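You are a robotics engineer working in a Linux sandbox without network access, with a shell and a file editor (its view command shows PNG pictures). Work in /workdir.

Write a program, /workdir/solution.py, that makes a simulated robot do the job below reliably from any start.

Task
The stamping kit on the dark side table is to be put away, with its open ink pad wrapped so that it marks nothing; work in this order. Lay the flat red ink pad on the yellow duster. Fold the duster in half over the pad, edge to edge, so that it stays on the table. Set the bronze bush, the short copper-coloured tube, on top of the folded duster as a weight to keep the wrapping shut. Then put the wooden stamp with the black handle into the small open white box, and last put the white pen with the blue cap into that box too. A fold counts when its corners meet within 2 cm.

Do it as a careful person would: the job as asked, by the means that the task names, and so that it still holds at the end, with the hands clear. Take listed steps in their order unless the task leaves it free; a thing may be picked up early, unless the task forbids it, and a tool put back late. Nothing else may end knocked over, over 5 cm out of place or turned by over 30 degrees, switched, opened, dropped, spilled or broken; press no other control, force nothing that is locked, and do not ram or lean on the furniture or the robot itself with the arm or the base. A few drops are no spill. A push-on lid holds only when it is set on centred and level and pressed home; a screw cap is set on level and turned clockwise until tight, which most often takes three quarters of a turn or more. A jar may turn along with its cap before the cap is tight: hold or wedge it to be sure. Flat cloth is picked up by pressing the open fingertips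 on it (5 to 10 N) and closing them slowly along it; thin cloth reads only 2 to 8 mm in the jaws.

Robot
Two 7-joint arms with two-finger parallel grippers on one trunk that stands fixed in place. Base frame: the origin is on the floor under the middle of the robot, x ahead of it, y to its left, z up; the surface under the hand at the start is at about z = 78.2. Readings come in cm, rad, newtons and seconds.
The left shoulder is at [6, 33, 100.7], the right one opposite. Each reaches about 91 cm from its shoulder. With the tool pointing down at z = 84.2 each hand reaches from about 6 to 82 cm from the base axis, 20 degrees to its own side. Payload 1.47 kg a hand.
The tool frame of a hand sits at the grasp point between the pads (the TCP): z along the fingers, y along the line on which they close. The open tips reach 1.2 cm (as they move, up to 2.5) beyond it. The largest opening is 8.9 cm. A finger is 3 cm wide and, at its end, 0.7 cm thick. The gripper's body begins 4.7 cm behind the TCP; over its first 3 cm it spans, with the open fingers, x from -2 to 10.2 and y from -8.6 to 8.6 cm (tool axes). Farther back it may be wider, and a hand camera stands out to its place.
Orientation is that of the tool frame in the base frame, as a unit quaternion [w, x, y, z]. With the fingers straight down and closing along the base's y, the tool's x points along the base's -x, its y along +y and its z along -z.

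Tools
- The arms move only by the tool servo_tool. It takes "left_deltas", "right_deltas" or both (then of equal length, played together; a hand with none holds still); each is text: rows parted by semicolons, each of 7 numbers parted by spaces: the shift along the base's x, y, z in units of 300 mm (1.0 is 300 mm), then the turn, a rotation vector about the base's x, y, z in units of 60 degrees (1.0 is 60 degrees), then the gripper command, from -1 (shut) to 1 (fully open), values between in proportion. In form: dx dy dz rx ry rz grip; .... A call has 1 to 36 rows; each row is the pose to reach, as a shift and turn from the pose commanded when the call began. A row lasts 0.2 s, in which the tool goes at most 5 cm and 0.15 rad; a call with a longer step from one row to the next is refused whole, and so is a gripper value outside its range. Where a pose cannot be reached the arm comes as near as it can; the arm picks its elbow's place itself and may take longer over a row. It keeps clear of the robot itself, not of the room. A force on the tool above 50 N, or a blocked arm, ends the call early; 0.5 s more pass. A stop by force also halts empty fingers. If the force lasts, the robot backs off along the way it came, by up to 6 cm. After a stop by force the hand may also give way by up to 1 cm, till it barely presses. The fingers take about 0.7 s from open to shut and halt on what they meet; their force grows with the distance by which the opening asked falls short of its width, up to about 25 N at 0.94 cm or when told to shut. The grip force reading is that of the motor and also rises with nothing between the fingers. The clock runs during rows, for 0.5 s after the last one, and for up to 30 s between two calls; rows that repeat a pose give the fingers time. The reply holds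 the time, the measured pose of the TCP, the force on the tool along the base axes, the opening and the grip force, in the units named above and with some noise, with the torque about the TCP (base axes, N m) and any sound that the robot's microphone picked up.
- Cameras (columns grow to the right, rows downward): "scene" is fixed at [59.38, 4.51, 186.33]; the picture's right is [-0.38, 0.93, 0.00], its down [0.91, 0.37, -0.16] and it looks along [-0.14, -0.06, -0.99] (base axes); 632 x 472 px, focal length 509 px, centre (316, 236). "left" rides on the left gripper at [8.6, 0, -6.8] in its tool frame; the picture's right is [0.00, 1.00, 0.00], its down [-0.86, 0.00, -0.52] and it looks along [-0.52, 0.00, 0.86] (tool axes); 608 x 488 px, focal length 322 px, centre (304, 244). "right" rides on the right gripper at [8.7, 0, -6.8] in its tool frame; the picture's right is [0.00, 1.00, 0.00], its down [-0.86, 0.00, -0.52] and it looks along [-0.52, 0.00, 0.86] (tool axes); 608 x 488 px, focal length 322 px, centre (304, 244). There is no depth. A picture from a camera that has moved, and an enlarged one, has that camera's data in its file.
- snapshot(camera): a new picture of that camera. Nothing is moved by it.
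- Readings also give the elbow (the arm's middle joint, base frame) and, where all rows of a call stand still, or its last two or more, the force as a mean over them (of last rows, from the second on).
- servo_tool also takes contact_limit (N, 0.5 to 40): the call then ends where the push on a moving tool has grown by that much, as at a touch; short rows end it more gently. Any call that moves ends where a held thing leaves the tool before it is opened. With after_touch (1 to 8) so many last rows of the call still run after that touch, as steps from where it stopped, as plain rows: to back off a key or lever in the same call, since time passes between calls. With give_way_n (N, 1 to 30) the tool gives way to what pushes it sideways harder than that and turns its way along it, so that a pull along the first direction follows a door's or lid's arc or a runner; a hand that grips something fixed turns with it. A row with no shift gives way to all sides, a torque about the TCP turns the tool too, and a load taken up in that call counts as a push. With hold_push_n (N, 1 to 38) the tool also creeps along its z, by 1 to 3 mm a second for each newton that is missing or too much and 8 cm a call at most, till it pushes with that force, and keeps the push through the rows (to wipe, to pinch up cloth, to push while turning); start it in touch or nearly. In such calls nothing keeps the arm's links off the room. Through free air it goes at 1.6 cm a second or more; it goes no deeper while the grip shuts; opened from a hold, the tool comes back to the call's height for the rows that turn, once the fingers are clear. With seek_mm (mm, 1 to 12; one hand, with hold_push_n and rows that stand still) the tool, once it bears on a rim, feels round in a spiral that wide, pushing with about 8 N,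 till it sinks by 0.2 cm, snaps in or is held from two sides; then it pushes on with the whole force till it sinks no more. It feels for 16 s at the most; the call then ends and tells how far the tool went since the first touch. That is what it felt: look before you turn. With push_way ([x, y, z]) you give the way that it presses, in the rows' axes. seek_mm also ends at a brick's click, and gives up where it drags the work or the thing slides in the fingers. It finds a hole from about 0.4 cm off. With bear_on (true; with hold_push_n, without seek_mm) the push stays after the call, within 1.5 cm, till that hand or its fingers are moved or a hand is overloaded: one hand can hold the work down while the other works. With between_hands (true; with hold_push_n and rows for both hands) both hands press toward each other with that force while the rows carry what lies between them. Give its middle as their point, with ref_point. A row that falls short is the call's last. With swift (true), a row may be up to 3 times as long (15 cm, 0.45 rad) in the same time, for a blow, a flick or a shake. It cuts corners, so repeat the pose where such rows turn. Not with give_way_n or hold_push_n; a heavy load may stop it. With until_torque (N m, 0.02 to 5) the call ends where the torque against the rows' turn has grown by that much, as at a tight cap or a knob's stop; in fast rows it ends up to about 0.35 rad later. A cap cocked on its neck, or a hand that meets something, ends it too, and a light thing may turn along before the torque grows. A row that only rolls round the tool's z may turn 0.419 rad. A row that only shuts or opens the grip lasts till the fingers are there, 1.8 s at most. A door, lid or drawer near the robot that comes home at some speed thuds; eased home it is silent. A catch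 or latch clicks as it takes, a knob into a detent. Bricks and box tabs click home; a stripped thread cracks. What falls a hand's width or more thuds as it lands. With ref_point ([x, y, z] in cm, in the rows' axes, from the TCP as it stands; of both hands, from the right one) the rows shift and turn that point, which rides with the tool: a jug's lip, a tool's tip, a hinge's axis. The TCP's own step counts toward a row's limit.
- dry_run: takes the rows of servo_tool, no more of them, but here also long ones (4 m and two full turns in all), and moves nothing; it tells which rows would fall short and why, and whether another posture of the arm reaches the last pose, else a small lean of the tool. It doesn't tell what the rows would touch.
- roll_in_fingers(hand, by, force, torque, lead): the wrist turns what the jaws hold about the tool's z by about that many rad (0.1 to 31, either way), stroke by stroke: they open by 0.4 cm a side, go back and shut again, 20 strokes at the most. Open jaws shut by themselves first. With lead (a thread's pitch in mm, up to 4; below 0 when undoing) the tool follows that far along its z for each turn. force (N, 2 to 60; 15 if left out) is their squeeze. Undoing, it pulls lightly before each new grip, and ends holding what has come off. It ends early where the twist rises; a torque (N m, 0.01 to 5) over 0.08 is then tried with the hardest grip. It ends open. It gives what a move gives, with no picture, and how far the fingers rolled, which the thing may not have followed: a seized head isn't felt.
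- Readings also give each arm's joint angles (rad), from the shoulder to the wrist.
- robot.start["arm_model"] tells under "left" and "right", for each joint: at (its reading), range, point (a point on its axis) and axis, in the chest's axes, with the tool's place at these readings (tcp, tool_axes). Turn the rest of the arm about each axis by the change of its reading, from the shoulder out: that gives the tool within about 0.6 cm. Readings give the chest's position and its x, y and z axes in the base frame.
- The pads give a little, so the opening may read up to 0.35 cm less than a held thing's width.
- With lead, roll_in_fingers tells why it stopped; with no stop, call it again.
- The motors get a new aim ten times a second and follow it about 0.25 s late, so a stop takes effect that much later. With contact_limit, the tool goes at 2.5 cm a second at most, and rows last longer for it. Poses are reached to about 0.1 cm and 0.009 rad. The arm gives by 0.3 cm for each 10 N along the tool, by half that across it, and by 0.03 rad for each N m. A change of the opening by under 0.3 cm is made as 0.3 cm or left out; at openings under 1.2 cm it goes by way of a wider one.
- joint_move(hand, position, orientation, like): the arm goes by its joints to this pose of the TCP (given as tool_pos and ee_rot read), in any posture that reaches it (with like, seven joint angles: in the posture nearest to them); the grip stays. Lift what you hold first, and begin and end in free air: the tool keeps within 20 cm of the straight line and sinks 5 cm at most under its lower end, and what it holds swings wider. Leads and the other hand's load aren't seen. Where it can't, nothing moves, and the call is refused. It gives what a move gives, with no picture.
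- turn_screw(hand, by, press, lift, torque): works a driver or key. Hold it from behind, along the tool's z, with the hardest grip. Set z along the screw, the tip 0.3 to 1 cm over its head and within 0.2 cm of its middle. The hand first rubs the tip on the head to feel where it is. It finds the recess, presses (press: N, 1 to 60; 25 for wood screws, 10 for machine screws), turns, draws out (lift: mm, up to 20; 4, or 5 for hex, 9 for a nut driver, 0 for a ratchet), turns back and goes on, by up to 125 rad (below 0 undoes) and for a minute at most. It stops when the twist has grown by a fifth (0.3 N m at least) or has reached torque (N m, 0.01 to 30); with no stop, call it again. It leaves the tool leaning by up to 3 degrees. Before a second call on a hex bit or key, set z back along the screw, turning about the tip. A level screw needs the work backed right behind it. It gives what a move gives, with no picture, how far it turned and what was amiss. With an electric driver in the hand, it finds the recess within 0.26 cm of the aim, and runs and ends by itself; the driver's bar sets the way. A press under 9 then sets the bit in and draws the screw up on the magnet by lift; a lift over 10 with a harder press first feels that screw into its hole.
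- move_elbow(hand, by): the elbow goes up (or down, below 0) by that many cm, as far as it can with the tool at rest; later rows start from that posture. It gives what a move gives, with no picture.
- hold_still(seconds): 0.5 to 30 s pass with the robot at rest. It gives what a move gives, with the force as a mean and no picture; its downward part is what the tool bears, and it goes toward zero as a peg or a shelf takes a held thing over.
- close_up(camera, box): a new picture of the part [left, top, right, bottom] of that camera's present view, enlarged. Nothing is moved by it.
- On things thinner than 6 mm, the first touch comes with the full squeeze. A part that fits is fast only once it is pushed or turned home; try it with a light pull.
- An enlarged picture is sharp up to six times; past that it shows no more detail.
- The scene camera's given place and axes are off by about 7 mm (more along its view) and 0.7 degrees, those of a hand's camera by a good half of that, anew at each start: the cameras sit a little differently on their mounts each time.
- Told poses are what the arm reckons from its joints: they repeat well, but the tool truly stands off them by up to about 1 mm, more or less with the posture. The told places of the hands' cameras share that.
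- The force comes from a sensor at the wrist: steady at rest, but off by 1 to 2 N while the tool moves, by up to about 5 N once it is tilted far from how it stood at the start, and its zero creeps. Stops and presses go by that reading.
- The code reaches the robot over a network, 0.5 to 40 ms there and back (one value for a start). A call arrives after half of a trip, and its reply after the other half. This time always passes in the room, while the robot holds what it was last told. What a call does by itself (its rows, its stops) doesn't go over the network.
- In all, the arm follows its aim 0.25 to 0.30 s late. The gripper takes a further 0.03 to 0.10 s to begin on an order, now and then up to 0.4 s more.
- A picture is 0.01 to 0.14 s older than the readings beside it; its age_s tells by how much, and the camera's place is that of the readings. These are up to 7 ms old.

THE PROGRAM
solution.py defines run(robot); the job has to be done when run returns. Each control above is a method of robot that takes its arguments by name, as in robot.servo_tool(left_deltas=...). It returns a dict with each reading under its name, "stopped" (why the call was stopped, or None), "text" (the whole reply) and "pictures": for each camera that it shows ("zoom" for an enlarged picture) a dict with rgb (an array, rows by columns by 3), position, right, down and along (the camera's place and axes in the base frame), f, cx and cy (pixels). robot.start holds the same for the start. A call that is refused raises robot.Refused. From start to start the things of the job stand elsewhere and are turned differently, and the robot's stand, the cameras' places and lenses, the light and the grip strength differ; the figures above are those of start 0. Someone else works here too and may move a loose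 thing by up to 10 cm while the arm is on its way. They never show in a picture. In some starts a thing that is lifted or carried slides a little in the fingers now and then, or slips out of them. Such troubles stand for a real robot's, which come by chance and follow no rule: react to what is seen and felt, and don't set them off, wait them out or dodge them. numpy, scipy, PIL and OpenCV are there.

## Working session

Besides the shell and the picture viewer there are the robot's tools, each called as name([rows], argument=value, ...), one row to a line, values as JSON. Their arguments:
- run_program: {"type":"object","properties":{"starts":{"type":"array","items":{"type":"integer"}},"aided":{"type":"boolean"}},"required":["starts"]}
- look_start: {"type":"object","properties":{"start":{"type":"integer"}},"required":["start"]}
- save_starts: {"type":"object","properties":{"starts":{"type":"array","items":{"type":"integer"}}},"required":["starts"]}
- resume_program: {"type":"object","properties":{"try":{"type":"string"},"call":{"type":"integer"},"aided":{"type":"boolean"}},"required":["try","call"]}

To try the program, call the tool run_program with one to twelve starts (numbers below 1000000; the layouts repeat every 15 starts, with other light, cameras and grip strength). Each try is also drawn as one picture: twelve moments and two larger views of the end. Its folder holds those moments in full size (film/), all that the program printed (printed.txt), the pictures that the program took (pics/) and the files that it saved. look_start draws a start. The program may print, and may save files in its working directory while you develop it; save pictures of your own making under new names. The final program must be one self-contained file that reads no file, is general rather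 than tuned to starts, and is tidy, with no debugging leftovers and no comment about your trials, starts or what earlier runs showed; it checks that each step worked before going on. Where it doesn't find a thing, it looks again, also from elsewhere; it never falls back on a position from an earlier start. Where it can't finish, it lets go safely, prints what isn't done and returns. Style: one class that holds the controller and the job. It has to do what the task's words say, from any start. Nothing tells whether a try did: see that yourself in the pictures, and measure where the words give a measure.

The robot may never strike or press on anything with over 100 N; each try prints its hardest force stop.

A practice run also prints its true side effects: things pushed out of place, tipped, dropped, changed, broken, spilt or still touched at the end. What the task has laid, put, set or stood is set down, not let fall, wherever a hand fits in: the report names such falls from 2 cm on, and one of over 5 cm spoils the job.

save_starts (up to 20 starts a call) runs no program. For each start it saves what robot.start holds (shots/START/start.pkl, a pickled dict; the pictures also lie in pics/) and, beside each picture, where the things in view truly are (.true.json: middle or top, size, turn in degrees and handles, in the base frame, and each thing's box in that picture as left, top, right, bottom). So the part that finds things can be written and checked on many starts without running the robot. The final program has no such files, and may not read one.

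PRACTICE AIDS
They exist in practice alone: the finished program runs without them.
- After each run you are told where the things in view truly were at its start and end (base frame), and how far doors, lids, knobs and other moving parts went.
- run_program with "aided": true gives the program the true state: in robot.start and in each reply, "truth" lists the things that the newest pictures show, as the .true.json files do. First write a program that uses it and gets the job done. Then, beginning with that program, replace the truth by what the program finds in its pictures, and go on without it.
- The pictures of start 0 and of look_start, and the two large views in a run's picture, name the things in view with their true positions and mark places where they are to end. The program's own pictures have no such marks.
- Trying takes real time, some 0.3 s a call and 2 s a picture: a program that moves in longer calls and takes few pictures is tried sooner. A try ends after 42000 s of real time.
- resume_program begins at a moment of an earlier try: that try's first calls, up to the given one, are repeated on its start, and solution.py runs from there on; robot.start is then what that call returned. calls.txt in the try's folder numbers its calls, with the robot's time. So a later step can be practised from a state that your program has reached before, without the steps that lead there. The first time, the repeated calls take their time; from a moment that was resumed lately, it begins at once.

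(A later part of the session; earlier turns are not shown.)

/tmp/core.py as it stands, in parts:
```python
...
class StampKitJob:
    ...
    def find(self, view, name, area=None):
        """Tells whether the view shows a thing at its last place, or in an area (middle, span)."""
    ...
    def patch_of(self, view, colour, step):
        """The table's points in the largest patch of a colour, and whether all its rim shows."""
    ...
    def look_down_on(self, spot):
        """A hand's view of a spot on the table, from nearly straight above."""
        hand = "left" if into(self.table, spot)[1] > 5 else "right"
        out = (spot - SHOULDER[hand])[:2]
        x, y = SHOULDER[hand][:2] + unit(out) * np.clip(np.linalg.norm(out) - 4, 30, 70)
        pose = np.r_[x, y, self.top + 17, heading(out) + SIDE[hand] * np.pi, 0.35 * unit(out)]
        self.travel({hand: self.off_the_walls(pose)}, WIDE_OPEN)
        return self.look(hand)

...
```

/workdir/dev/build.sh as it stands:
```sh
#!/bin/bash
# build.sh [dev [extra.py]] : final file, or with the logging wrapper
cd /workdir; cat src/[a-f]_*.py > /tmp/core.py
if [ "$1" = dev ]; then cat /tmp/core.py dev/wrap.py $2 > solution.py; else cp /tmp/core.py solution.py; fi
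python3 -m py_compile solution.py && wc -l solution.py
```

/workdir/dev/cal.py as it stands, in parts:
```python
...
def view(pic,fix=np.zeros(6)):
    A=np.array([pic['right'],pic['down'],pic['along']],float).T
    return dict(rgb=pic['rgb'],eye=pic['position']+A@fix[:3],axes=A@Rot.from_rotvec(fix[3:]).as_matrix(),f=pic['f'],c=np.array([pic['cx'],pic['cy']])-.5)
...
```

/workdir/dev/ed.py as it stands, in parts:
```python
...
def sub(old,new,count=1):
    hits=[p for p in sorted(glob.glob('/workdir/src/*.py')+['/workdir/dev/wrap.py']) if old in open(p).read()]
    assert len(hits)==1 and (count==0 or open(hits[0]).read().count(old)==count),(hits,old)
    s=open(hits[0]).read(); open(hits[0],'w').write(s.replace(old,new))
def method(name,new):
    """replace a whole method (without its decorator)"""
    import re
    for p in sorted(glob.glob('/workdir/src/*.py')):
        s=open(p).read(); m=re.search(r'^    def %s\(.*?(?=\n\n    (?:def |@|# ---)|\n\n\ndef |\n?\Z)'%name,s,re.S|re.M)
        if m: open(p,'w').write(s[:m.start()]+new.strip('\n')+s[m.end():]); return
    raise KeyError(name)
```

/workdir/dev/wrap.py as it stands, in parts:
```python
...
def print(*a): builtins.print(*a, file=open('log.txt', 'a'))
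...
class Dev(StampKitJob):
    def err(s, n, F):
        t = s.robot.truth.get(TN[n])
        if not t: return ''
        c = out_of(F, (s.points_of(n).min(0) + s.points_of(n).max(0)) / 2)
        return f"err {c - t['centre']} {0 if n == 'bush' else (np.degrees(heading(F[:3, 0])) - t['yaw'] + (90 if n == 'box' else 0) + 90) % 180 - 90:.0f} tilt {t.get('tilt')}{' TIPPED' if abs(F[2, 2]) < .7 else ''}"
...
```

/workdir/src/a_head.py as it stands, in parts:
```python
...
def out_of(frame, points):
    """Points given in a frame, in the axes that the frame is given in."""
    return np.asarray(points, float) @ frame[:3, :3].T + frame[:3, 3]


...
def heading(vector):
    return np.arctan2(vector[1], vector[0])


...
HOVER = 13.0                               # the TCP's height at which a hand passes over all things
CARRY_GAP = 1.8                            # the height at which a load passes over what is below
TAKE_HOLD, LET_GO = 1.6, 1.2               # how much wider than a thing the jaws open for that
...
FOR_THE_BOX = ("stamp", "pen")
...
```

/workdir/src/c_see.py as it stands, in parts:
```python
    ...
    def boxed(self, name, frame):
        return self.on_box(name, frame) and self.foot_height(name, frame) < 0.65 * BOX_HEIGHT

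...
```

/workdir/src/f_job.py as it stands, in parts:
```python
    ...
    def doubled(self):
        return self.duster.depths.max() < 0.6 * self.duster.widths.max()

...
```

```bash
cd /workdir; cat src/f_job.py; cat dev/wrap.py; cat dev/ed.py
```

```text
    # ------------------------------------------------------------------------ handling things

    def holds_load(self, tolerance):
        return abs(self.opening(self.load.hand) - self.load.hold.width) < tolerance

    def pick_up(self, load):
        """Grips a thing, after making sure twice that it is still where it was seen."""
        name, hand, width = load.name, load.hand, load.hold.width
        self.travel({hand: self.hover(load.origin)}, width + TAKE_HOLD)
        self.confirm_place(self.look(hand), name, 1.5)
        pose = load.origin = self.pose_of(hand, self.places[name] @ np.linalg.inv(load.grip))
        self.descend({hand: [self.hover(pose), raised(pose, 4)]})
        self.feel(hand, pose)
        self.confirm_pose(hand, pose)
        self.confirm_place(self.look(hand), name, 1.0)
        self.play({hand: [pose] * 4}, np.linspace(width + 0.6, max(0, width - 1.5), 4))
        grip = np.linalg.inv(self.tool(hand)) @ self.places[name]
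        load.grip = shift(y=-out_of(grip, load.hold.point)[1]) @ grip     # the jaws centre it
        self.load = load
        if not self.holds_load(0.35):
            self.load = None
            raise RuntimeError(f"the fingers missed the {name}")

    def confirm_place(self, view, name, tolerance):
        expected = self.places[name]
        if (not self.find(view, name)
                or self.displacement(name, expected, self.places[name]) > tolerance):
            raise RuntimeError(f"the {name} is no longer where it was")

    def carry(self, pose):
        """Takes the load to just above a pose, keeping it low."""
        route = self.safest_route(pose)
        last_leg = self.in_steps(route[-2:], 2.0)
        way = self.skimming([route[0], *self.in_steps(route[:-1], 2.0), *last_leg])
        self.follow({self.load.hand: way}, len(last_leg), CAREFUL)

    def without_load(self, view):
        parts = [points for points, _ in THINGS[self.load.name].parts]
        self.hide(view, self.tool(self.load.hand) @ self.load.grip, parts)
        return view

    def look_around_load(self):
        """Updates the other things' places, and gives the names of those that were seen."""
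        view = self.without_load(self.look_at_table())
        return [name for name in self.in_sight()
                if name != self.load.name and self.find(view, name)]

    def look_over_target(self):
        """Makes sure that the load is still held, and that the box is still under it."""
        if not self.holds_load(0.7):
            raise RuntimeError(f"the {self.load.name} has slipped")
        over_box = self.in_box((self.tool(self.load.hand) @ self.load.grip)[:3, 3])
        seen = self.look_around_load()
        if over_box and not (self.find(self.without_load(self.look(self.load.hand)), "box")
                             or "box" in seen):
            raise RuntimeError("the box is no longer where it was")

    def aim(self, targets):
        """The hand's pose for the best of the targets, as the load is held now."""
        _, pose = self.best_target(self.load, targets)
        if pose is None:
            raise RuntimeError(f"the {self.load.name} can't be put down as it is held")
        return pose

    def put_down(self, targets):
        """Carries the load over the best target, looks at both again, and sets it down."""
        hand, name = self.load.hand, self.load.name
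        self.look_around_load()
        self.carry(self.aim(targets()))
        for _ in range(3):
            self.look_over_target()
            before, held = self.pose(hand), self.tool(hand) @ self.load.grip
            pose = self.aim([(penalty + 0.5 * self.displacement(name, held, target), target)
                             for penalty, target in targets()])
            self.carry(pose)
            if np.linalg.norm((pose - before)[:2]) < 2.5:
                break
        self.feel(hand, raised(pose, -0.25))
        held = self.tool(hand) @ self.load.grip
        if self.pose(hand)[2] > pose[2] + 1.6 and not (name == "pen" and self.boxed(name, held)):
            self.shunned.append(pose)
            raise RuntimeError(f"the {name} met something on its way down")
        self.places[name] = self.settled(name, held, self.floor_under(name, held))
        self.let_go()

    def let_go(self):
        hand, self.load = self.load.hand, None
        self.set_jaws(hand, min(WIDE_OPEN, self.opening(hand) + LET_GO))
        self.move({hand: [raised(self.pose(hand), 3), self.hover(self.pose(hand))]}, CAREFUL)

    def transfer(self, name, targets):
        """Puts a thing on one of its targets, or on the way there if no firm grip will do."""
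        options = targets()
        load = self.plan_grasp(name, options)
        if load is None and options:
            halfway = (self.places[name][:3, 3] + options[0][1][:3, 3]) / 2
            options = self.free_spots(name, self.duster.points, halfway)
            load, targets = self.plan_grasp(name, options, np.inf), lambda: options
        if load is None:
            raise RuntimeError(f"no hand can get at the {name}")
        self.pick_up(load)
        self.put_down(targets)

    def free_hands(self):
        """After a mishap: puts back what is still held, and lifts the opened hands clear."""
        if self.load and self.opening(self.load.hand) > self.asked_opening[self.load.hand] + 0.4:
            hand, origin = self.load.hand, self.load.origin
            try:
                self.carry(origin)
            except RuntimeError:
                origin = raised(self.pose(hand), origin[2] - self.pose(hand)[2])
            self.load = None
            self.feel(hand, origin)
        self.load = None
        for hand in HANDS:
            if self.pose(hand)[2] < self.top + HOVER - 1:
                self.set_jaws(hand, min(WIDE_OPEN, self.opening(hand) + LET_GO))
                self.move({hand: [self.hover(self.pose(hand))]}, CAREFUL)

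    # -------------------------------------------------------------------- handling the duster

    def slide_duster(self, by):
        """Draws the duster along with two fingertips on its leading part."""
        spot = self.duster.frame[:3, 3] + unit(by) * (self.duster.depths.mean() / 2 - 2.5)
        obstacles, options = self.skyline(self.places), []
        for hand, yaw in product(HANDS, heading(by) + np.array([0, 0.4, -0.4, np.pi])):
            frame = shift(*spot) @ turn(z=yaw) @ FINGERS_DOWN @ shift(z=-tip_length(7) - CLOTH)
            start = self.pose_of(hand, frame)
            options.append((sum(self.cost(hand, pose, 7, obstacles, HOVER - 2)
                                for pose in (start, start + np.r_[by, 0, 0, 0])), hand, start))
        cost, hand, start = min(options, key=lambda option: option[0])
        if cost == np.inf:
            raise RuntimeError("no hand can draw the duster nearer")
        self.travel({hand: self.hover(start)}, 7)
        self.descend({hand: [raised(start, 3.5)]})
        self.feel(hand, raised(start, -0.5))
        self.confirm_pose(hand, start)
        start = self.pose(hand)
        self.move({hand: [start] * 3 + [start + np.r_[by, 0, 0, 0]]}, 0.6, hold_push_n=4)
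        self.move({hand: [raised(self.pose(hand), 3)]}, 1.0)

    def pinch_corners(self, pinches):
        """Presses the inner fingers on the cloth, and scoops its edge up with the outer ones."""
        outward = self.along_fold(PINCH_OPENING / 2)
        self.descend({hand: [self.hover(pose + outward), raised(pose + outward, 2)]
                      for hand, pose in pinches.items()})
        for hand, pose in pinches.items():
            self.feel(hand, raised(pose + outward, -0.6))
            self.confirm_pose(hand, pose + outward)
        shut = np.r_[0, 0, np.linspace(0, 1, 7), 1, 1]
        self.play({hand: self.pose(hand) - np.outer(shut, outward) for hand in pinches},
                  PINCH_OPENING * (1 - shut), hold_push_n=6)

    def holds_cloth(self):
        return all(self.opening(hand) > 0.08 for hand in HANDS)

    def release_cloth(self, side):
        """Opens both hands toward one side only, away from the pad, and lifts them."""
        outward = self.along_fold(side * RELEASE_OPENING / 2)
        parts = np.array([0.6, 1, 1, 1])
        self.play({hand: self.pose(hand) + np.outer(parts, outward) for hand in HANDS},
                  RELEASE_OPENING * parts)
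        self.move({hand: [raised(self.pose(hand), 4)] for hand in HANDS}, 1.0)

    def corners_seen(self, end, expected):
        """The duster's corners at one end, as the hands see them; the pad must not have moved."""
        corners = []
        for hand, place in zip(HANDS, expected):
            view = self.look(hand)
            points, _ = self.patch_of(view, "yellow", 0.12)
            corners.append(self.corner_of(points, self.duster.frame, end, hand)
                           if len(points) else np.inf)
            if np.linalg.norm(corners[-1] - place) > 2.5:
                raise RuntimeError("the duster is no longer where it was")
        self.confirm_place(view, "pad", 2.5)
        return corners

    def fold_ways(self, far, near):
        return dict(zip(HANDS, map(self.fold_way, HANDS, far, near)))

    def fold_duster(self):
        """Takes both far corners over the pad and lays them on the near ones."""
        if self.duster.depths.min() < 0.85 * self.duster.widths.max():
            raise RuntimeError("the duster lies neither flat nor folded in half")
        far, near = self.duster.corners.swapaxes(0, 1)
        self.travel({hand: self.hover(way[5]) for hand, way in self.fold_ways(far, near).items()},
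                    PINCH_OPENING)
        far = self.corners_seen(FAR, far)
        ways = self.fold_ways(far, near)
        self.pinch_corners({hand: way[0] for hand, way in ways.items()})
        if not self.holds_cloth():
            self.release_cloth(FAR)
            self.bite = min(self.bite + 0.25, PINCH_OPENING - 0.2)
            raise RuntimeError("the fingers missed the duster's edge")
        try:
            self.play({hand: way[1:13] for hand, way in ways.items()})
            ways = self.fold_ways(far, self.corners_seen(NEAR, near))
            if not self.holds_cloth():
                raise RuntimeError("the duster slipped out of the fingers")
            self.play({hand: way[13:] for hand, way in ways.items()})
        except RuntimeError:
            row = np.linalg.norm(ways["left"] - self.pose("left"), axis=1).argmin()
            self.play({hand: way[row::-1] for hand, way in ways.items()})
            self.release_cloth(FAR)
            raise
        self.release_cloth(NEAR)

    # ------------------------------------------------------------------------------- the job

    def doubled(self):
        return self.duster.depths.max() < 0.6 * self.duster.widths.max()

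    def pad_laid(self):
        pad = np.linalg.inv(self.duster.frame) @ self.places["pad"]
        return (abs(pad[0, 3] + PAD_FROM_MIDDLE) < 0.6 and abs(pad[1, 3]) < 1.5
                and abs(pad[0, 0]) < 0.1)

    def weighted(self):
        return np.linalg.norm((self.places["bush"] - self.duster.frame)[:2, 3]) < 2

    def wrapped(self):
        half = self.duster.widths.mean() / 2
        return (not self.ink_shows and self.duster.depths.max() < half + 0.5
                and np.ptp(self.duster.widths) < 2.5)

    def goals_left(self):
        reached = [self.pad_laid() if not self.doubled() else True, self.wrapped(),
                   self.doubled() and self.weighted(),
                   *(self.boxed(name, self.places[name]) for name in FOR_THE_BOX)]
        return [goal for goal, done in zip(GOALS, reached) if not done]

    def next_step(self):
        """The title and the action of what is to be done now."""
        if not self.doubled():
            site = self.plan_site()
            if site.in_way:
                name = site.in_way[0]
                spots = partial(self.free_spots, name, site.cloth, self.places[name][:3, 3])
                return f"move the {name} aside", partial(self.transfer, name, spots)
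            if site.shift.any():
                return "draw the duster clear", partial(self.slide_duster, site.shift)
        actions = (partial(self.transfer, "pad", self.pad_targets), self.fold_duster,
                   partial(self.transfer, "bush", self.bush_targets),
                   partial(self.transfer, "stamp", self.stamp_targets),
                   partial(self.transfer, "pen", self.pen_targets))
        return self.undone[0], actions[GOALS.index(self.undone[0])]

    def run(self):
        """Looks, does the first thing that is still to be done, and looks again."""
        tries = Counter()
        while max(tries.values(), default=0) <= MOST_TRIES:
            title = "see what is to be done"
            try:
                self.free_hands()
                if self.duster is None:
                    self.get_bearings()
                self.survey()
                self.undone = self.goals_left()
                if not self.undone:
                    print("The job is done.")
                    return
                title, action = self.next_step()
                if tries[title] < MOST_TRIES:
                    action()
            except (RuntimeError, self.robot.Refused) as mishap:
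                print(f"Trying to {title}: {mishap}")
            tries[title] += 1
        with suppress(RuntimeError, self.robot.Refused):
            self.free_hands()
        print("Not done:", "; ".join(self.undone))


def run(robot):
    StampKitJob(robot).run()


# ---- development logging (never part of the final file)
import builtins, time, pickle, traceback
np.set_printoptions(precision=2, suppress=True, linewidth=200)
def print(*a): builtins.print(*a, file=open('log.txt', 'a'))
TN = {'pad': 'red ink pad', 'bush': 'bronze bush', 'stamp': 'paid stamp', 'pen': 'ballpoint pen', 'box': 'small white box'}
class Spy:
    def __init__(s, r):
        s.r = r; s.start = r.start; s.Refused = r.Refused; s.truth = {}; s.n = 0; s.note(r.start); s.pics = []; s.job = None
    def note(s, rep):
        for t in rep.get('truth') or []: s.truth[t['name']] = t
    def __getattr__(s, k):
        def f(**kw):
            rep = getattr(s.r, k)(**kw); s.note(rep); s.n += 1; J = s.job
            if k in ('snapshot', 'close_up'):
                p = dict(list(rep['pictures'].values())[0]); p['rgb'] = cv2.imencode('.png', p['rgb'])[1]
                pickle.dump(dict(n=s.n, cam=kw['camera'], pic=p, truth=dict(s.truth), job={a: ({x: y for x, y in b.items() if x not in ('pictures', 'truth')} if a == 'state' else b) for a, b in vars(J).items() if a not in ('robot', 'load')} | {'load': J.load and SimpleNamespace(**{**vars(J.load), 'hold': SimpleNamespace(**J.load.hold._asdict())})}), open('data.pkl', 'ab'))
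            elif k == 'servo_tool':
                for h in HANDS:
                    if h + '_deltas' in kw: print('      .', s.n, rep['time_s'], h[0], np.array(rep[h + '_tool_pos']) - [0, 0, J.top], 'w', rep[h + '_grip_width'], 'F', rep[h + '_contact_force'], 'el', rep[h + '_elbow'], 'q7', rep[h + '_joint angles'][6], (rep['stopped'] or '')[-40:])
            return rep
        return f
class Dev(StampKitJob):
    def err(s, n, F):
        t = s.robot.truth.get(TN[n])
        if not t: return ''
        c = out_of(F, (s.points_of(n).min(0) + s.points_of(n).max(0)) / 2)
        return f"err {c - t['centre']} {0 if n == 'bush' else (np.degrees(heading(F[:3, 0])) - t['yaw'] + (90 if n == 'box' else 0) + 90) % 180 - 90:.0f} tilt {t.get('tilt')}{' TIPPED' if abs(F[2, 2]) < .7 else ''}"
    def refine(s, v, n, F):
        r = super().refine(v, n, F)
        if not getattr(s, 'quiet', 0) and (v.camera != 'scene' or r[0] < .6): print('    refine', s.robot.n, v.camera, n, f'{r[0]:.2f}', s.err(n, r[1]))
        return r
    def search(s, v, n, *a):
        s.quiet = 1; r = super().search(v, n, *a); s.quiet = 0
        print('    search', s.robot.n, v.camera, n, f'{r[0]:.2f}', s.err(n, r[1])); return r
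    def cloth(s, tag):
        d = s.robot.truth.get('yellow duster')
        if d:
            C = np.array(d['own_corners']); print('  CLOTH', tag, 'L', C[0] - C[1], 'R', C[3] - C[2], 'gap %.2f %.2f' % (np.linalg.norm(C[0] - C[1]), np.linalg.norm(C[3] - C[2])), 'top', round(d['top_z'] - s.top, 1))
    def find_duster(s, v):
        r = super().find_duster(v); d = s.duster
        if r: print('  duster', d.frame[:2, 3], 'depths', d.depths, 'widths', d.widths); s.cloth('seen')
        return r
    def corners_seen(s, end, e):
        r = super().corners_seen(end, e); d = s.robot.truth.get('yellow duster')
        if d:
            C = np.array(d['own_corners'])[[0, 3] if end == 1 else [1, 2]]
            print('  corner', end, 'before', *(e - C)[:, :2], 'now', *(r - C)[:, :2])
        return r
    def get_bearings(s):
        super().get_bearings(); t = s.robot.truth.get('side table top')
        if t:
            D = np.linalg.inv(shift(*t['top']) @ turn(z=np.radians(t['yaw'] + 180))) @ s.table
            print('TOP err %.2f' % (s.top - t['top'][2]), D[:2, 3] - s.table_half, D[:2, 3] + s.table_half)
    def next_step(s):
        t = time.process_time(); r = super().next_step(); print('STEP', s.robot.n, s.state['time_s'], r and r[0], 'cpu %.1f' % (time.process_time() - t)); return r
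    def plan_grasp(s, n, *T):
        t = time.process_time(); r = super().plan_grasp(n, *T); print('  grasp', n, r and (r.hand, r.origin, tuple(r.hold)), 'cpu %.1f' % (time.process_time() - t)); return r
    def let_go(s):
        t = s.robot.truth.get(TN[s.load.name], {}); print('  let go', s.load.name, s.pose(s.load.hand), 'foot', round(t.get('foot_top_z', [0])[0] - s.top, 2), 'tilt', t.get('tilt')); super().let_go()
    def slide_duster(s, by):
        print('  slide', by); super().slide_duster(by)
def run(robot):
    spy = Spy(robot); spy.job = Dev(spy)
    try: spy.job.run()
    except Exception: print(traceback.format_exc())
import glob
def sub(old,new,count=1):
    hits=[p for p in sorted(glob.glob('/workdir/src/*.py')+['/workdir/dev/wrap.py']) if old in open(p).read()]
    assert len(hits)==1 and (count==0 or open(hits[0]).read().count(old)==count),(hits,old)
    s=open(hits[0]).read(); open(hits[0],'w').write(s.replace(old,new))
def method(name,new):
    """replace a whole method (without its decorator)"""
    import re
    for p in sorted(glob.glob('/workdir/src/*.py')):
        s=open(p).read(); m=re.search(r'^    def %s\(.*?(?=\n\n    (?:def |@|# ---)|\n\n\ndef |\n?\Z)'%name,s,re.S|re.M)
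        if m: open(p,'w').write(s[:m.start()]+new.strip('\n')+s[m.end():]); return
    raise KeyError(name)
```

```bash
cd /workdir; cat > /tmp/e.py <<'EOF'
import sys; sys.path.insert(0,'/workdir/dev')
from ed import *
p='/workdir/src/a_head.py'; s=open(p).read().rstrip('\n')+'\n'; open(p,'w').write(s)
p='/workdir/src/b_move.py'; s='\n'+open(p).read().lstrip('\n'); open(p,'w').write(s)
method('locate','''
    def likely_spots(self, view, name):
        """Where to look for a thing that a view doesn't show well, the likeliest spot first."""
        yellow, _ = self.patch_of(view, "yellow", 0.8)
        if name == "duster" and len(yellow):
            yield yellow.mean(0)
        yield from (self.places[known][:3, 3] for known in (name, "box") if known in self.places)
        yield from (out_of(self.table, [x, y, 0]) for y in (0, -24, 24) for x in (-12, 12))

    def locate(self, view, name):
        """Finds a thing in a view of the whole table, or else with the hands' cameras."""
        if not (self.find(view, name, (self.table[:3, 3], self.table_half + 8))
                or any(self.find(self.look_down_on(spot), name, (spot, 18))
                       for spot in self.likely_spots(view, name))):
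            raise RuntimeError(f"the {name} is nowhere to be seen")
''')
sub("pose = np.r_[x, y, self.top + 17, heading(out)","pose = np.r_[x, y, self.top + LOOKOUT, heading(out)")
sub("CARRY_GAP = 1.8 ","LOOKOUT = 23.0                             # and at which it looks for a thing\nCARRY_GAP = 1.8 ")
EOF
python3 /tmp/e.py; dev/build.sh dev; sed -n 180,190p /tmp/core.py; awk 'length>100' /tmp/core.py; cat dev/tplan.py; cat dev/sum.sh
```

```text
1412 solution.py
RELEASE_OPENING = 2.0


class StampKitJob:
    """Sees, plans and moves. A step that goes wrong raises RuntimeError and is tried again."""

    def __init__(self, robot):
        self.robot = robot
        self.state = dict(robot.start)
        self.asked_opening = dict.fromkeys(HANDS, WIDE_OPEN)
        self.mounts = {camera: np.zeros(6) for camera in CAMERAS}
import sys,time,pickle; sys.path[:0]=['dev','/tmp']
from core import *
from tab import truth
np.set_printoptions(precision=2,suppress=True,linewidth=200)
N={'pad':'red ink pad','bush':'bronze bush','stamp':'paid stamp','pen':'ballpoint pen','box':'small white box'}
def set_duster(J,C):
    c=np.array([[C[0],C[1]],[C[3],C[2]]],float); c[...,2]=J.top
    a,b=np.meshgrid(np.linspace(0,1,50),np.linspace(0,1,50)); a=a.reshape(-1,1); b=b.reshape(-1,1)
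    J.duster=SimpleNamespace(frame=shift(*c.mean((0,1)))@turn(z=heading((c[0]-c[1]).mean(0))-np.pi/2),corners=c,points=a*(b*c[0,0]+(1-b)*c[0,1])+(1-a)*(b*c[1,0]+(1-b)*c[1,1]),depths=np.linalg.norm(c[:,0]-c[:,1],axis=1),widths=np.linalg.norm(c[0]-c[1],axis=1))
def make(s):
    T=truth(s); J=StampKitJob(SimpleNamespace(start=pickle.load(open(f'shots/{s}/start.pkl','rb')))); t=T['side table top']; J.top=t['top'][2]
    J.table=shift(*t['top'])@turn(z=np.radians(t['yaw']+180))@shift(-3,-1); J.table_half=np.array([26.7,40.3])
    for n in N: t=T[N[n]]; J.places[n]=shift(*t['centre'][:2],J.top)@turn(z=np.radians(t['yaw']+(90 if n=='box' else 0)))
    J.paper=out_of(J.table,block(21,15,0,0)+[14,29,0])
    if 'picking list' in T: set_duster(J,T['picking list']['own_corners']); J.paper=J.duster.points
    set_duster(J,T['yellow duster']['own_corners']); return J
def do(J,n,T,out):
    t=time.time(); p=J.plan_grasp(n,T)
    if p is None: out.append(f'{n}: NONE({len(T)}) {time.time()-t:.0f}s'); return False
    c,P=J.best_target(p,T); F=J.frame_of(P)@p.grip; J.load=p; J.pose=lambda h:J.load.origin; R=J.safest_route(P); W=J.skimming([R[0],*J.in_steps(R,2.)]); J.ways=getattr(J,'ways',[])+[(n,W)]; p=(p.hand,)
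    out.append(f"{n}:{p[0][0]} c{c:.1f} l{np.linalg.norm(P[4:]):.2f}"+(f" rise{F[2,3]-J.top-.4:.1f} {into(J.places['box'],out_of(F,[7.1,0,.45]))} clr{J.clearance(J.frame_of(P),J.hand_blocks(2.2),J.skyline(J.others(n))):.2f}" if n=='pen' else f" {into(J.places['box'],F[:3,3])}" if n=='stamp' else '')+f" {time.time()-t:.1f}s"); J.places[n]=F; return True
def sim(J):
    out=[]; t=time.time()
    try: S=J.plan_site()
    except RuntimeError as e: return ['NONE '+str(e)]
    out.append(f'{S.shift[:2]} {S.in_way} {time.time()-t:.1f}s')
    for n in S.in_way: do(J,n,J.free_spots(n,S.cloth,J.places[n][:3,3]),out)
    c=J.duster.corners+S.shift; set_duster(J,[c[0,0],c[0,1],c[1,1],c[1,0]])
    S=J.plan_site()
    if S.in_way or S.shift.any(): out.append(f'AGAIN {S.shift} {S.in_way}')
    do(J,'pad',J.pad_targets(),out); set_duster(J,[c[0].mean(0),c[0,1],c[1,1],c[1].mean(0)])
    for n in ('bush','stamp','pen'):
        t=time.time(); T=getattr(J,n+'_targets')(); t=time.time()-t; do(J,n,T,out); out[-1]+=f'+{t:.0f}s'
    out=[o for o in out if o[:4] not in ('pad:','bush') or 'NONE' in o]
    return out
if __name__=='__main__':
    for s in (map(int,sys.argv[1:]) if sys.argv[1:] else list(range(15))+[22,23,25,40]): print(s,' | '.join(sim(make(s))))
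#!/bin/bash
# sum.sh NNN : short account of a run's tries
for d in /workdir/runs/$1_*; do echo "== $(basename $d) $(grep CLOTH $d/log.txt | tail -1 | cut -c13-)"; grep -E "STEP|Trying|Not done|job is|let go pen|Error|Trace|DROP" $d/log.txt | sed -E 's/STEP ([0-9]+) [0-9.]+ (.*) cpu.*/\1 \2/; s/ the / /g; s/ (on|over|into) (duster|pad|box)//; s/let go pen.*foot/foot/; s/; commanded.*//' | tr -s ' ' | paste -sd'|' | cut -c1-1100; done
```

```bash
cd /workdir; (timeout 560 python3 dev/tplan.py 122 137 152 167 127 142 157 172 130 145 > /tmp/p1.txt 2>&1 &) ; timeout 560 python3 dev/tplan.py 160 175 132 147 133 148 124 139 131 146 > /tmp/p2.txt 2>&1; sleep 5; cat /tmp/p1.txt /tmp/p2.txt | cut -c1-200
```

```text
122 [-1.49  0.19] [] 0.0s | stamp:r c15.2 l0.00 [ 3.8 -3.3  0.4] 0.6s+6s | pen:r c6.7 l0.04 rise1.7 [-6.13 -2.65  0.74] clr0.31 8.4s+0s
137 [-1.49  0.19] [] 0.0s | stamp:r c15.2 l0.00 [ 3.8 -3.3  0.4] 0.6s+6s | pen:r c6.7 l0.04 rise1.7 [-6.13 -2.65  0.74] clr0.31 8.7s+0s
152 [-1.49  0.19] [] 0.0s | stamp:r c15.2 l0.00 [ 3.8 -3.3  0.4] 0.6s+6s | pen:r c6.7 l0.04 rise1.7 [-6.13 -2.65  0.74] clr0.31 8.9s+0s
167 [-1.3   1.68] [] 0.0s | stamp:r c15.2 l0.00 [ 3.8 -3.3  0.4] 0.6s+6s | pen:r c6.7 l0.04 rise1.7 [-6.13 -2.65  0.74] clr0.31 8.8s+0s
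127 [0. 0.] [] 0.0s | stamp:r c9.0 l0.00 [ 5.3 -1.8  0.4] 0.2s+3s | pen:r c4.6 l0.03 rise1.2 [6.2  4.09 0.74] clr0.87 0.5s+0s
142 [0. 0.] [] 0.0s | stamp:r c8.9 l0.00 [ 5.3 -1.8  0.4] 0.2s+4s | pen:r c4.5 l0.03 rise1.2 [6.2  4.09 0.74] clr0.87 0.6s+0s
157 [-7.43 -1.81] ['pen'] 0.8s | pen:r c3.1 l0.00 rise-0.4 [10.49 21.41  0.45] clr2.04 0.2s | stamp:r c9.5 l0.00 [3.8 3.3 0.4] 0.2s+3s | pen:r c5.4 l0.18 rise1.7 [ 6.13 -4.05  0.74] clr0.83 2.7s+0s
172 [-1.56  1.44] [] 0.0s | stamp:r c9.9 l0.15 [ 5.3 -1.8  0.4] 0.2s+3s | pen:r c4.7 l0.03 rise1.2 [6.2  4.09 0.74] clr0.87 0.5s+0s
130 [-4.13  3.49] ['pen'] 0.6s | pen:r c1.0 l0.00 rise-0.4 [23.07 35.86  0.45] clr3.00 0.2s | stamp:r c10.7 l0.00 [5.3 1.8 0.4] 0.3s+6s | pen:r c6.2 l0.00 rise1.2 [ 6.23 -4.1   2.05] clr0.79 1.1s+0s
145 [-13.05   4.57] ['pen'] 0.8s | pen:r c3.0 l0.00 rise-0.4 [ 4.8  28.48  0.45] clr3.00 0.2s | stamp:r c16.8 l0.15 [5.3 1.8 0.4] 0.5s+7s | pen:r c10.2 l0.30 rise1.7 [-6.13  2.65  0.74] clr0.21 2.8s+0
160 [-13.05   4.57] ['pen'] 0.7s | pen:r c3.0 l0.00 rise-0.4 [ 4.8  28.48  0.45] clr3.00 0.2s | stamp:r c16.8 l0.15 [5.3 1.8 0.4] 0.4s+6s | pen:r c10.2 l0.30 rise1.7 [-6.13  2.65  0.74] clr0.21 2.3s+0
175 [-13.05   4.57] ['pen'] 0.7s | pen:r c3.0 l0.00 rise-0.4 [ 4.8  28.48  0.45] clr3.00 0.2s | stamp:r c16.8 l0.15 [5.3 1.8 0.4] 0.4s+6s | pen:r c10.2 l0.30 rise1.7 [-6.13  2.65  0.74] clr0.21 2.4s+0
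132 [0. 0.] [] 0.0s | stamp:r c11.7 l0.00 [3.8 3.3 0.4] 0.4s+5s | pen:r c5.6 l0.00 rise1.7 [-6.23  2.7   2.55] clr0.71 3.0s+0s
147 [0. 0.] [] 0.0s | stamp:r c11.7 l0.00 [3.8 3.3 0.4] 0.4s+5s | pen:r c5.6 l0.00 rise1.7 [-6.23  2.7   2.55] clr0.71 3.1s+0s
133 [0. 0.] [] 0.0s | stamp:r c11.8 l0.00 [ 5.3 -1.8  0.4] 0.6s+6s | pen:r c6.3 l0.18 rise1.7 [-5.93 -2.54  4.34] clr0.85 2.1s+0s
148 [0. 0.] [] 0.0s | stamp:r c11.8 l0.00 [ 5.3 -1.8  0.4] 0.5s+6s | pen:r c6.3 l0.18 rise1.7 [-5.93 -2.54  4.34] clr0.85 2.0s+0s
124 [-4.61  1.13] [] 0.1s | stamp:r c15.2 l0.00 [3.8 3.3 0.4] 0.5s+9s | pen:r c7.6 l0.30 rise1.7 [ 6.13 -3.35  0.74] clr0.31 6.6s+0s
139 [-4.61  1.13] [] 0.1s | stamp:r c15.2 l0.00 [3.8 3.3 0.4] 0.5s+8s | pen:r c7.6 l0.30 rise1.7 [ 6.13 -3.35  0.74] clr0.31 6.6s+0s
131 [0. 0.] ['bush'] 0.4s | stamp:r c12.2 l0.00 [5.3 1.8 0.4] 0.7s+6s | pen:r c5.8 l0.00 rise1.2 [-6.23  2.7   2.05] clr0.79 1.3s+0s
146 [0. 0.] ['bush'] 0.4s | stamp:r c12.2 l0.00 [5.3 1.8 0.4] 0.7s+6s | pen:r c5.8 l0.00 rise1.2 [-6.23  2.7   2.05] clr0.79 1.4s+0s
```

```bash
cd /workdir; cat > /tmp/x.py <<'EOF'

_Dev = Dev
class Dev(_Dev):
    blinded = frozenset()
    def locate(s, view, name):
        key = (name, s.duster is not None and s.doubled() and name == 'duster', name in FOR_THE_BOX and name in s.places and s.boxed(name, s.places[name]))
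        if key in s.blinded: return super().locate(view, name)
        s.blinded = s.blinded | {key}; s.blind = True; n = s.robot.n
        try: super().locate(view, name)
        finally: s.blind = False; print('STEP', s.robot.n, 0, 'BLIND', name, s.robot.n - n, s.err(name, s.places[name]) if name in s.places else '', 'cpu')
    def find(s, view, name, area=None):
        if getattr(s, 'blind', False) and view.camera == 'scene': return False
        return super().find(view, name, area)
EOF
dev/build.sh dev /tmp/x.py
```

```text
1425 solution.py
```

run_program(starts=[122,145,124,131,133,157], aided=true)

```text
start 122: the program ran to its end; ended at 487 s after 214 calls; force stops 0; side effects: none; picture: runs/019_start122/film.png
truly, at the start (base frame, cm): red ink pad middle [39.0, 12.7, 78.8], turned -99.0 degrees; yellow duster middle [54.1, -12.8, 78.2], its own corners [[66.6, -2.9, 78.3], [44.9, -0.2, 78.3], [42.1, -22.0, 78.3], [63.8, -24.7, 78.3]], 100% lying open; side table top top [51.3, -12.3, 78.2], turned 174.0 degrees; bronze bush middle [31.7, -28.3, 79.7], turned 166.0 degrees; paid stamp middle [43.3, -41.9, 82.1], turned -74.0 degrees; small white box middle [63.0, -39.6, 81.7], turned 100.0 degrees; ballpoint pen middle [31.3, -2.9, 78.6], turned 72.0 degrees; picking list middle [64.7, 11.5, 78.2], its own corners [[54.2, 18.9, 78.2], [54.3, 4.1, 78.2], [75.3, 4.2, 78.2], [75.2, 19.0, 78.2]], 100% lying open
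truly, at the end (base frame, cm): red ink pad middle [48.1, -10.4, 78.9], turned -98.0 degrees; yellow duster middle [47.2, -10.5, 78.7], its own corners [[44.3, 1.1, 79.2], [44.1, 1.3, 78.3], [41.3, -20.5, 78.3], [41.6, -20.2, 79.2]], 50% lying open; side table top top [51.3, -12.3, 78.2], turned 174.0 degrees; bronze bush middle [47.8, -10.5, 81.1], turned 159.0 degrees; paid stamp middle [58.9, -37.2, 82.5], turned -167.0 degrees; small white box middle [63.0, -39.6, 81.7], turned 100.0 degrees; ballpoint pen middle [63.2, -39.5, 79.0], turned -150.0 degrees; microwave flex middle [69.9, -51.8, 95.2]; microwave door middle [31.5, -73.5, 100.5], turned to 0.0 degrees (shut 0.0, open 100.0)
truly, parts that move: microwave door turns from 0 (shut) to 100 (open) degrees: 0 at the start, 0 to 0 on the way, 0 at the end

start 145: the program ran to its end; ended at 528 s after 247 calls; force stops 0; side effects: ballpoint pen was let fall 2 cm into its place; picture: runs/019_start145/film.png
truly, at the start (base frame, cm): red ink pad middle [51.7, 25.5, 79.1], turned -101.0 degrees; yellow duster middle [71.7, -4.8, 78.5], its own corners [[84.1, 5.3, 78.6], [62.4, 7.7, 78.6], [59.8, -14.2, 78.6], [81.5, -16.6, 78.6]], 100% lying open; side table top top [68.9, -4.3, 78.5], turned 175.0 degrees; bronze bush middle [58.0, -23.7, 80.0], turned -162.0 degrees; paid stamp middle [48.1, -35.4, 82.4], turned 169.0 degrees; small white box middle [79.8, -34.2, 82.0], turned -2.0 degrees; ballpoint pen middle [52.4, -5.1, 78.9], turned -117.0 degrees
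truly, at the end (base frame, cm): yellow duster middle [53.1, 1.9, 79.0], its own corners [[49.8, 13.5, 79.5], [49.9, 13.6, 78.6], [47.4, -8.2, 78.6], [47.5, -7.7, 79.5]], 50% lying open; side table top top [68.9, -4.3, 78.5], turned 175.0 degrees; bronze bush middle [53.7, 2.1, 81.4], turned -20.0 degrees; paid stamp middle [80.9, -29.7, 82.8], turned -177.0 degrees; small white box middle [79.8, -34.2, 82.0], turned -2.0 degrees; ballpoint pen middle [78.2, -34.9, 79.3], turned 118.0 degrees; microwave flex middle [87.9, -43.6, 95.5]; microwave door middle [49.8, -65.8, 100.8], turned to 0.0 degrees (shut 0.0, open 100.0)
truly, parts that move: microwave door turns from 0 (shut) to 100 (open) degrees: 0 at the start, 0 to 0 on the way, 0 at the end

start 124: the program ran to its end; ended at 463 s after 199 calls; force stops 0; side effects: none; picture: runs/019_start124/film.png
truly, at the start (base frame, cm): red ink pad middle [36.2, 31.9, 78.6], turned 24.0 degrees; yellow duster middle [60.3, 5.3, 78.0], its own corners [[70.5, 17.6, 78.0], [48.8, 15.7, 78.0], [50.6, -6.2, 78.0], [72.3, -4.3, 78.0]], 100% lying open; side table top top [57.5, 5.3, 77.9], turned -174.0 degrees; bronze bush middle [54.0, -28.6, 79.4], turned 27.0 degrees; paid stamp middle [61.7, -24.0, 81.8], turned 63.0 degrees; small white box middle [73.7, -11.9, 81.4], turned 88.0 degrees; ballpoint pen middle [44.8, 24.4, 78.4], turned 11.0 degrees
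truly, at the end (base frame, cm): red ink pad middle [50.7, 8.1, 78.7], turned -86.0 degrees; yellow duster middle [49.9, 7.4, 78.4], its own corners [[44.3, 18.0, 78.9], [44.5, 18.3, 78.0], [46.3, -3.6, 78.0], [46.6, -3.3, 78.9]], 49% lying open; side table top top [57.5, 5.3, 77.9], turned -174.0 degrees; bronze bush middle [50.6, 7.6, 80.9], turned -58.0 degrees; paid stamp middle [69.8, -15.4, 82.2], turned 2.0 degrees; small white box middle [73.8, -11.9, 81.4], turned 88.0 degrees; ballpoint pen middle [74.2, -11.6, 78.8], turned 149.0 degrees; microwave flex middle [83.9, -29.5, 95.0]; mini oven flex middle [84.2, -31.8, 109.1]
truly, parts that move: microwave door turns from 0 (shut) to 100 (open) degrees: 0 at the start, 0 to 0 on the way, 0 at the end

start 131: the program ran to its end; ended at 533 s after 250 calls; force stops 0; side effects: none; picture: runs/019_start131/film.png
truly, at the start (base frame, cm): red ink pad middle [35.4, 23.6, 78.3], turned 27.0 degrees; yellow duster middle [56.7, -6.0, 77.7], its own corners [[68.1, 5.2, 77.7], [46.3, 5.5, 77.8], [45.8, -16.5, 77.7], [67.6, -16.9, 77.8]], 100% lying open; side table top top [53.9, -5.8, 77.7], turned -180.0 degrees; bronze bush middle [42.1, -15.1, 79.1], turned 171.0 degrees; paid stamp middle [38.4, -31.8, 81.5], turned -92.0 degrees; small white box middle [66.1, -32.0, 81.1], turned 82.0 degrees; ballpoint pen middle [36.7, 1.7, 78.1], turned -22.0 degrees
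truly, at the end (base frame, cm): red ink pad middle [50.5, -5.2, 78.4], turned 89.0 degrees; yellow duster middle [49.6, -5.8, 78.2], its own corners [[45.3, 5.5, 78.6], [45.5, 5.5, 77.7], [44.9, -16.3, 77.7], [45.2, -15.7, 79.3]], 49% lying open; side table top top [53.9, -5.8, 77.7], turned -180.0 degrees; bronze bush middle [50.2, -5.7, 80.6], turned -163.0 degrees; paid stamp middle [60.8, -33.2, 81.9], turned -97.0 degrees; small white box middle [66.1, -32.0, 81.1], turned 82.0 degrees; ballpoint pen middle [66.4, -31.4, 78.5], turned 145.0 degrees; microwave door middle [40.6, -68.8, 100.0], turned to 0.0 degrees (shut 0.0, open 100.0)
truly, parts that move: microwave door turns from 0 (shut) to 100 (open) degrees: 0 at the start, 0 to 0 on the way, 0 at the end

start 133: the program ran to its end; ended at 418 s after 185 calls; force stops 0; side effects: none; picture: runs/019_start133/film.png
truly, at the start (base frame, cm): red ink pad middle [36.0, 23.8, 78.1], turned -164.0 degrees; yellow duster middle [56.0, -3.6, 77.5], its own corners [[66.3, 8.6, 77.5], [44.5, 6.9, 77.6], [46.2, -15.1, 77.5], [67.9, -13.4, 77.6]], 100% lying open; side table top top [53.2, -3.7, 77.5], turned -174.0 degrees; bronze bush middle [54.8, -32.8, 79.0], turned 44.0 degrees; paid stamp middle [37.4, -15.8, 81.4], turned -81.0 degrees; small white box middle [69.5, -28.1, 81.0], turned 131.0 degrees; ballpoint pen middle [32.5, -0.2, 77.9], turned -91.0 degrees; picking list middle [61.6, 22.3, 77.5], its own corners [[49.8, 27.4, 77.5], [52.9, 12.9, 77.5], [73.4, 17.2, 77.5], [70.4, 31.7, 77.5]], 100% lying open; office light switch middle [68.7, 51.2, 115.0], turned to 50.0 degrees (shut 0.0, open 50.0)
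truly, at the end (base frame, cm): red ink pad middle [51.1, -3.7, 78.2], turned -87.0 degrees; yellow duster middle [50.4, -4.0, 78.0], its own corners [[45.1, 6.8, 78.5], [45.2, 6.9, 77.6], [46.7, -15.0, 77.5], [46.7, -14.6, 78.5]], 50% lying open; side table top top [53.2, -3.7, 77.5], turned -174.0 degrees; bronze bush middle [51.1, -3.9, 80.4], turned -160.0 degrees; paid stamp middle [64.1, -30.3, 81.8], turned 135.0 degrees; small white box middle [69.5, -28.1, 81.0], turned 131.0 degrees; ballpoint pen middle [69.6, -27.9, 78.3], turned 77.0 degrees; microwave flex middle [79.3, -38.7, 94.5]; mini oven flex middle [79.5, -41.0, 108.7]; office light switch middle [68.7, 51.2, 115.0], turned to 50.0 degrees (shut 0.0, open 50.0); microwave door middle [45.9, -67.6, 99.8], turned to 0.0 degrees (shut 0.0, open 100.0)
truly, parts that move: office light switch turns from 0 (shut) to 50 (open) degrees: 50 at the start, 50 to 50 on the way, 50 at the end; microwave door turns from 0 (shut) to 100 (open) degrees: 0 at the start, 0 to 0 on the way, 0 at the end

start 157: the program ran to its end; ended at 555 s after 253 calls; force stops 0; side effects: none; picture: runs/019_start157/film.png
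truly, at the start (base frame, cm): red ink pad middle [43.6, 14.2, 78.6], turned -34.0 degrees; yellow duster middle [66.1, -2.7, 78.0], its own corners [[76.8, 9.2, 78.0], [55.0, 8.2, 78.1], [55.9, -13.8, 78.0], [77.7, -12.8, 78.1]], 100% lying open; side table top top [63.3, -2.7, 78.0], turned -176.0 degrees; bronze bush middle [47.5, -22.3, 79.5], turned 47.0 degrees; paid stamp middle [54.7, -36.7, 81.9], turned -170.0 degrees; small white box middle [77.4, -27.4, 81.5], turned 35.0 degrees; ballpoint pen middle [44.0, -12.9, 78.4], turned 27.0 degrees
truly, at the end (base frame, cm): red ink pad middle [55.2, -3.3, 78.7], turned -88.0 degrees; yellow duster middle [54.4, -3.2, 78.5], its own corners [[49.2, 7.6, 78.9], [49.6, 7.9, 78.1], [50.4, -14.0, 78.0], [50.5, -13.6, 78.9]], 50% lying open; side table top top [63.3, -2.7, 78.0], turned -176.0 degrees; bronze bush middle [55.1, -3.5, 80.9], turned -40.0 degrees; paid stamp middle [72.2, -25.9, 82.3], turned -58.0 degrees; small white box middle [77.4, -27.5, 81.5], turned 35.0 degrees; ballpoint pen middle [77.5, -27.2, 78.8], turned 98.0 degrees; microwave flex middle [88.2, -38.5, 95.0]; mini oven flex middle [88.4, -40.8, 109.2]; microwave door middle [53.9, -66.3, 100.3], turned to 0.0 degrees (shut 0.0, open 100.0)
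truly, parts that move: microwave door turns from 0 (shut) to 100 (open) degrees: 0 at the start, 0 to 0 on the way, 0 at the end
```

```bash
cd /workdir; for d in runs/019_*; do echo "== $(basename $d) $(grep CLOTH $d/log.txt | tail -1 | cut -c13-)"; grep -E "STEP|Trying|Not done|job is|Error|Trace" $d/log.txt | sed -E 's/STEP ([0-9]+) [0-9.]+ (.*) cpu.*/\1 \2/; s/ the / /g; s/ (on|over|into) (duster|pad|box)//; s/; commanded.*//; s/tilt [0-9.]+//' | tr -s ' ' | paste -sd'|' | cut -c1-1500; done
```

```text
== 019_start122  L [ 0.2 -0.2  0.9] R [0.3 0.3 0.9] gap 0.94 0.99 top 1.4
19 BLIND duster 3 |32 BLIND box 13 err [ 0.12 -0.06 0.08] -0 |38 BLIND bush 6 err [ 0.09 -0.05 0.08] 0 |50 BLIND stamp 12 err [ 0.05 -0.04 0.03] -1 |56 BLIND pen 6 err [-0.03 -0.03 0.16] -0 |77 BLIND pad 21 err [0.01 0.01 0.13] 0 |77 draw duster clear|88 lay pad|Trying to lay pad: pad is no longer where it was|99 lay pad|118 fold duster|140 set bush|164 BLIND duster 3 |164 put stamp|188 BLIND stamp 3 err [-0.02 -0.04 0.04] -3 |188 put pen|214 BLIND pen 3 err [-0.03 -0.05 1.96] 1 |The job is done.
== 019_start124  L [-0.2 -0.3  0.9] R [0.3 0.3 0.9] gap 0.97 0.99 top 1.5
19 BLIND duster 3 |25 BLIND box 6 err [-0.09 -0.06 0.08] -0 |28 BLIND bush 3 err [-0.19 0.06 0.08] 0 |31 BLIND stamp 3 err [-0.19 0.02 0.03] -2 |51 BLIND pen 20 err [-0.07 0.06 0.06] -0 |74 BLIND pad 23 err [-0.03 0.06 0.03] -0 |74 draw duster clear|85 lay pad|104 fold duster|126 set bush|149 BLIND duster 3 |149 put stamp|174 BLIND stamp 3 err [-0.15 0.03 0.04] -4 |174 put pen|199 BLIND pen 4 err [-0.22 0.15 1.82] -0 |The job is done.
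== 019_start131  L [-0.2  0.   0.9] R [0.3 0.6 1.6] gap 0.92 1.73 top 1.6
19 BLIND duster 3 |31 BLIND box 12 err [-0.04 0.01 0.14] 0 |37 BLIND bush 6 err [-0.03 -0.02 0.14] 0 |49 BLIND stamp 12 err [-0.04 -0.02 0.09] 1 |55 BLIND pen 6 err [-0.05 -0. 0.12] -0 |76 BLIND pad 21 err [-0.06 0.08 0.09] -0 |76 move bush aside|98 move pen aside|117 lay pad|Trying to lay pad: pad is no longer where it was|128 draw duster clear|139 lay pad|158 fold duster|180 set bush|204 BLIND duster 3 |204 put stamp|227 BLIND stamp 3 err [-0.07 0.08 0.1 ] -1 |227 put pen|250 BLIND pen 3 err [-0.07 0.2 1.36] 1 |The job is done.
== 019_start133  L [-0.1 -0.1  0.9] R [0.  0.4 1. ] gap 0.91 1.08 top 1.4
18 BLIND duster 3 |31 BLIND box 13 err [-0.01 0.05 0.06] 0 |34 BLIND bush 3 err [-0.01 0.03 0.06] 0 |40 BLIND stamp 6 err [-0.09 -0.02 0.01] -1 |46 BLIND pen 6 err [ 0.01 -0. 0.14] -1 |68 BLIND pad 22 err [0.01 0.02 0.11] -1 |68 lay pad|87 fold duster|109 set bush|134 BLIND duster 3 |134 put stamp|160 BLIND stamp 3 err [-0.01 0.04 0.01] -3 |160 put pen|185 BLIND pen 3 err [-0.01 -0.03 1.43] -0 |The job is done.
== 019_start145  L [-0.1 -0.1  0.9] R [0.1 0.5 0.9] gap 0.91 1.03 top 1.4
18 BLIND duster 3 |31 BLIND box 13 err [-0.07 -0.03 0.08] -0 |37 BLIND bush 6 err [-0.06 -0.06 0.08] 0 |46 BLIND stamp 9 err [24.25 -3.74 -1.11] -73 TIPPED|52 BLIND pen 6 err [-0.16 -0.14 0.16] -0 |74 BLIND pad 22 err [ 0.04 -0.13 0.13] 0 |74 move pen aside|95 draw duster clear|106 lay pad|Trying to lay pad: pad is no longer where it was|117 lay pad|Trying to lay pad: stopped in row 10 (left hand): held thing left tool|131 lay pad|150 fold duster|171 set bush|195 BLIND duster 3 |195 put stamp|222 BLIND stamp 4 err [-0.13 0. 0.04] -5 |222 put pen|247 BLIND pen 4 err [-0.07 0. 0.15] -1 |The job is done.
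== 019_start157  L [-0.4 -0.3  0.8] R [0.1 0.4 0.9] gap 0.94 0.99 top 1.4
19 BLIND duster 3 |32 BLIND box 13 err [-0.11 0.02 0.08] 0 |45 BLIND bush 13 err [-0. -0.01 0.08] 0 |58 BLIND stamp 13 err [-0.08 -0.11 0.03] -1 |64 BLIND pen 6 err [-0.09 -0. 0.16] -0 |70 BLIND pad 6 err [ 0.01 -0.06 0.13] -1 |70 move pen aside|Trying to move pen aside: pen is no longer where it was|82 move pen aside|101 draw duster clear|112 lay pad|Trying to lay pad: stopped in row 7 (left hand): held thing left tool|126 lay pad|Trying to lay pad: stopped in row 17 (left hand): held thing left tool|140 lay pad|159 fold duster|181 set bush|204 BLIND duster 3 |204 put stamp|230 BLIND stamp 3 err [-0.1 -0.04 0.05] 3 |230 put pen|253 BLIND pen 3 err [0.01 0.2 1.93] 1 |The job is done.
```

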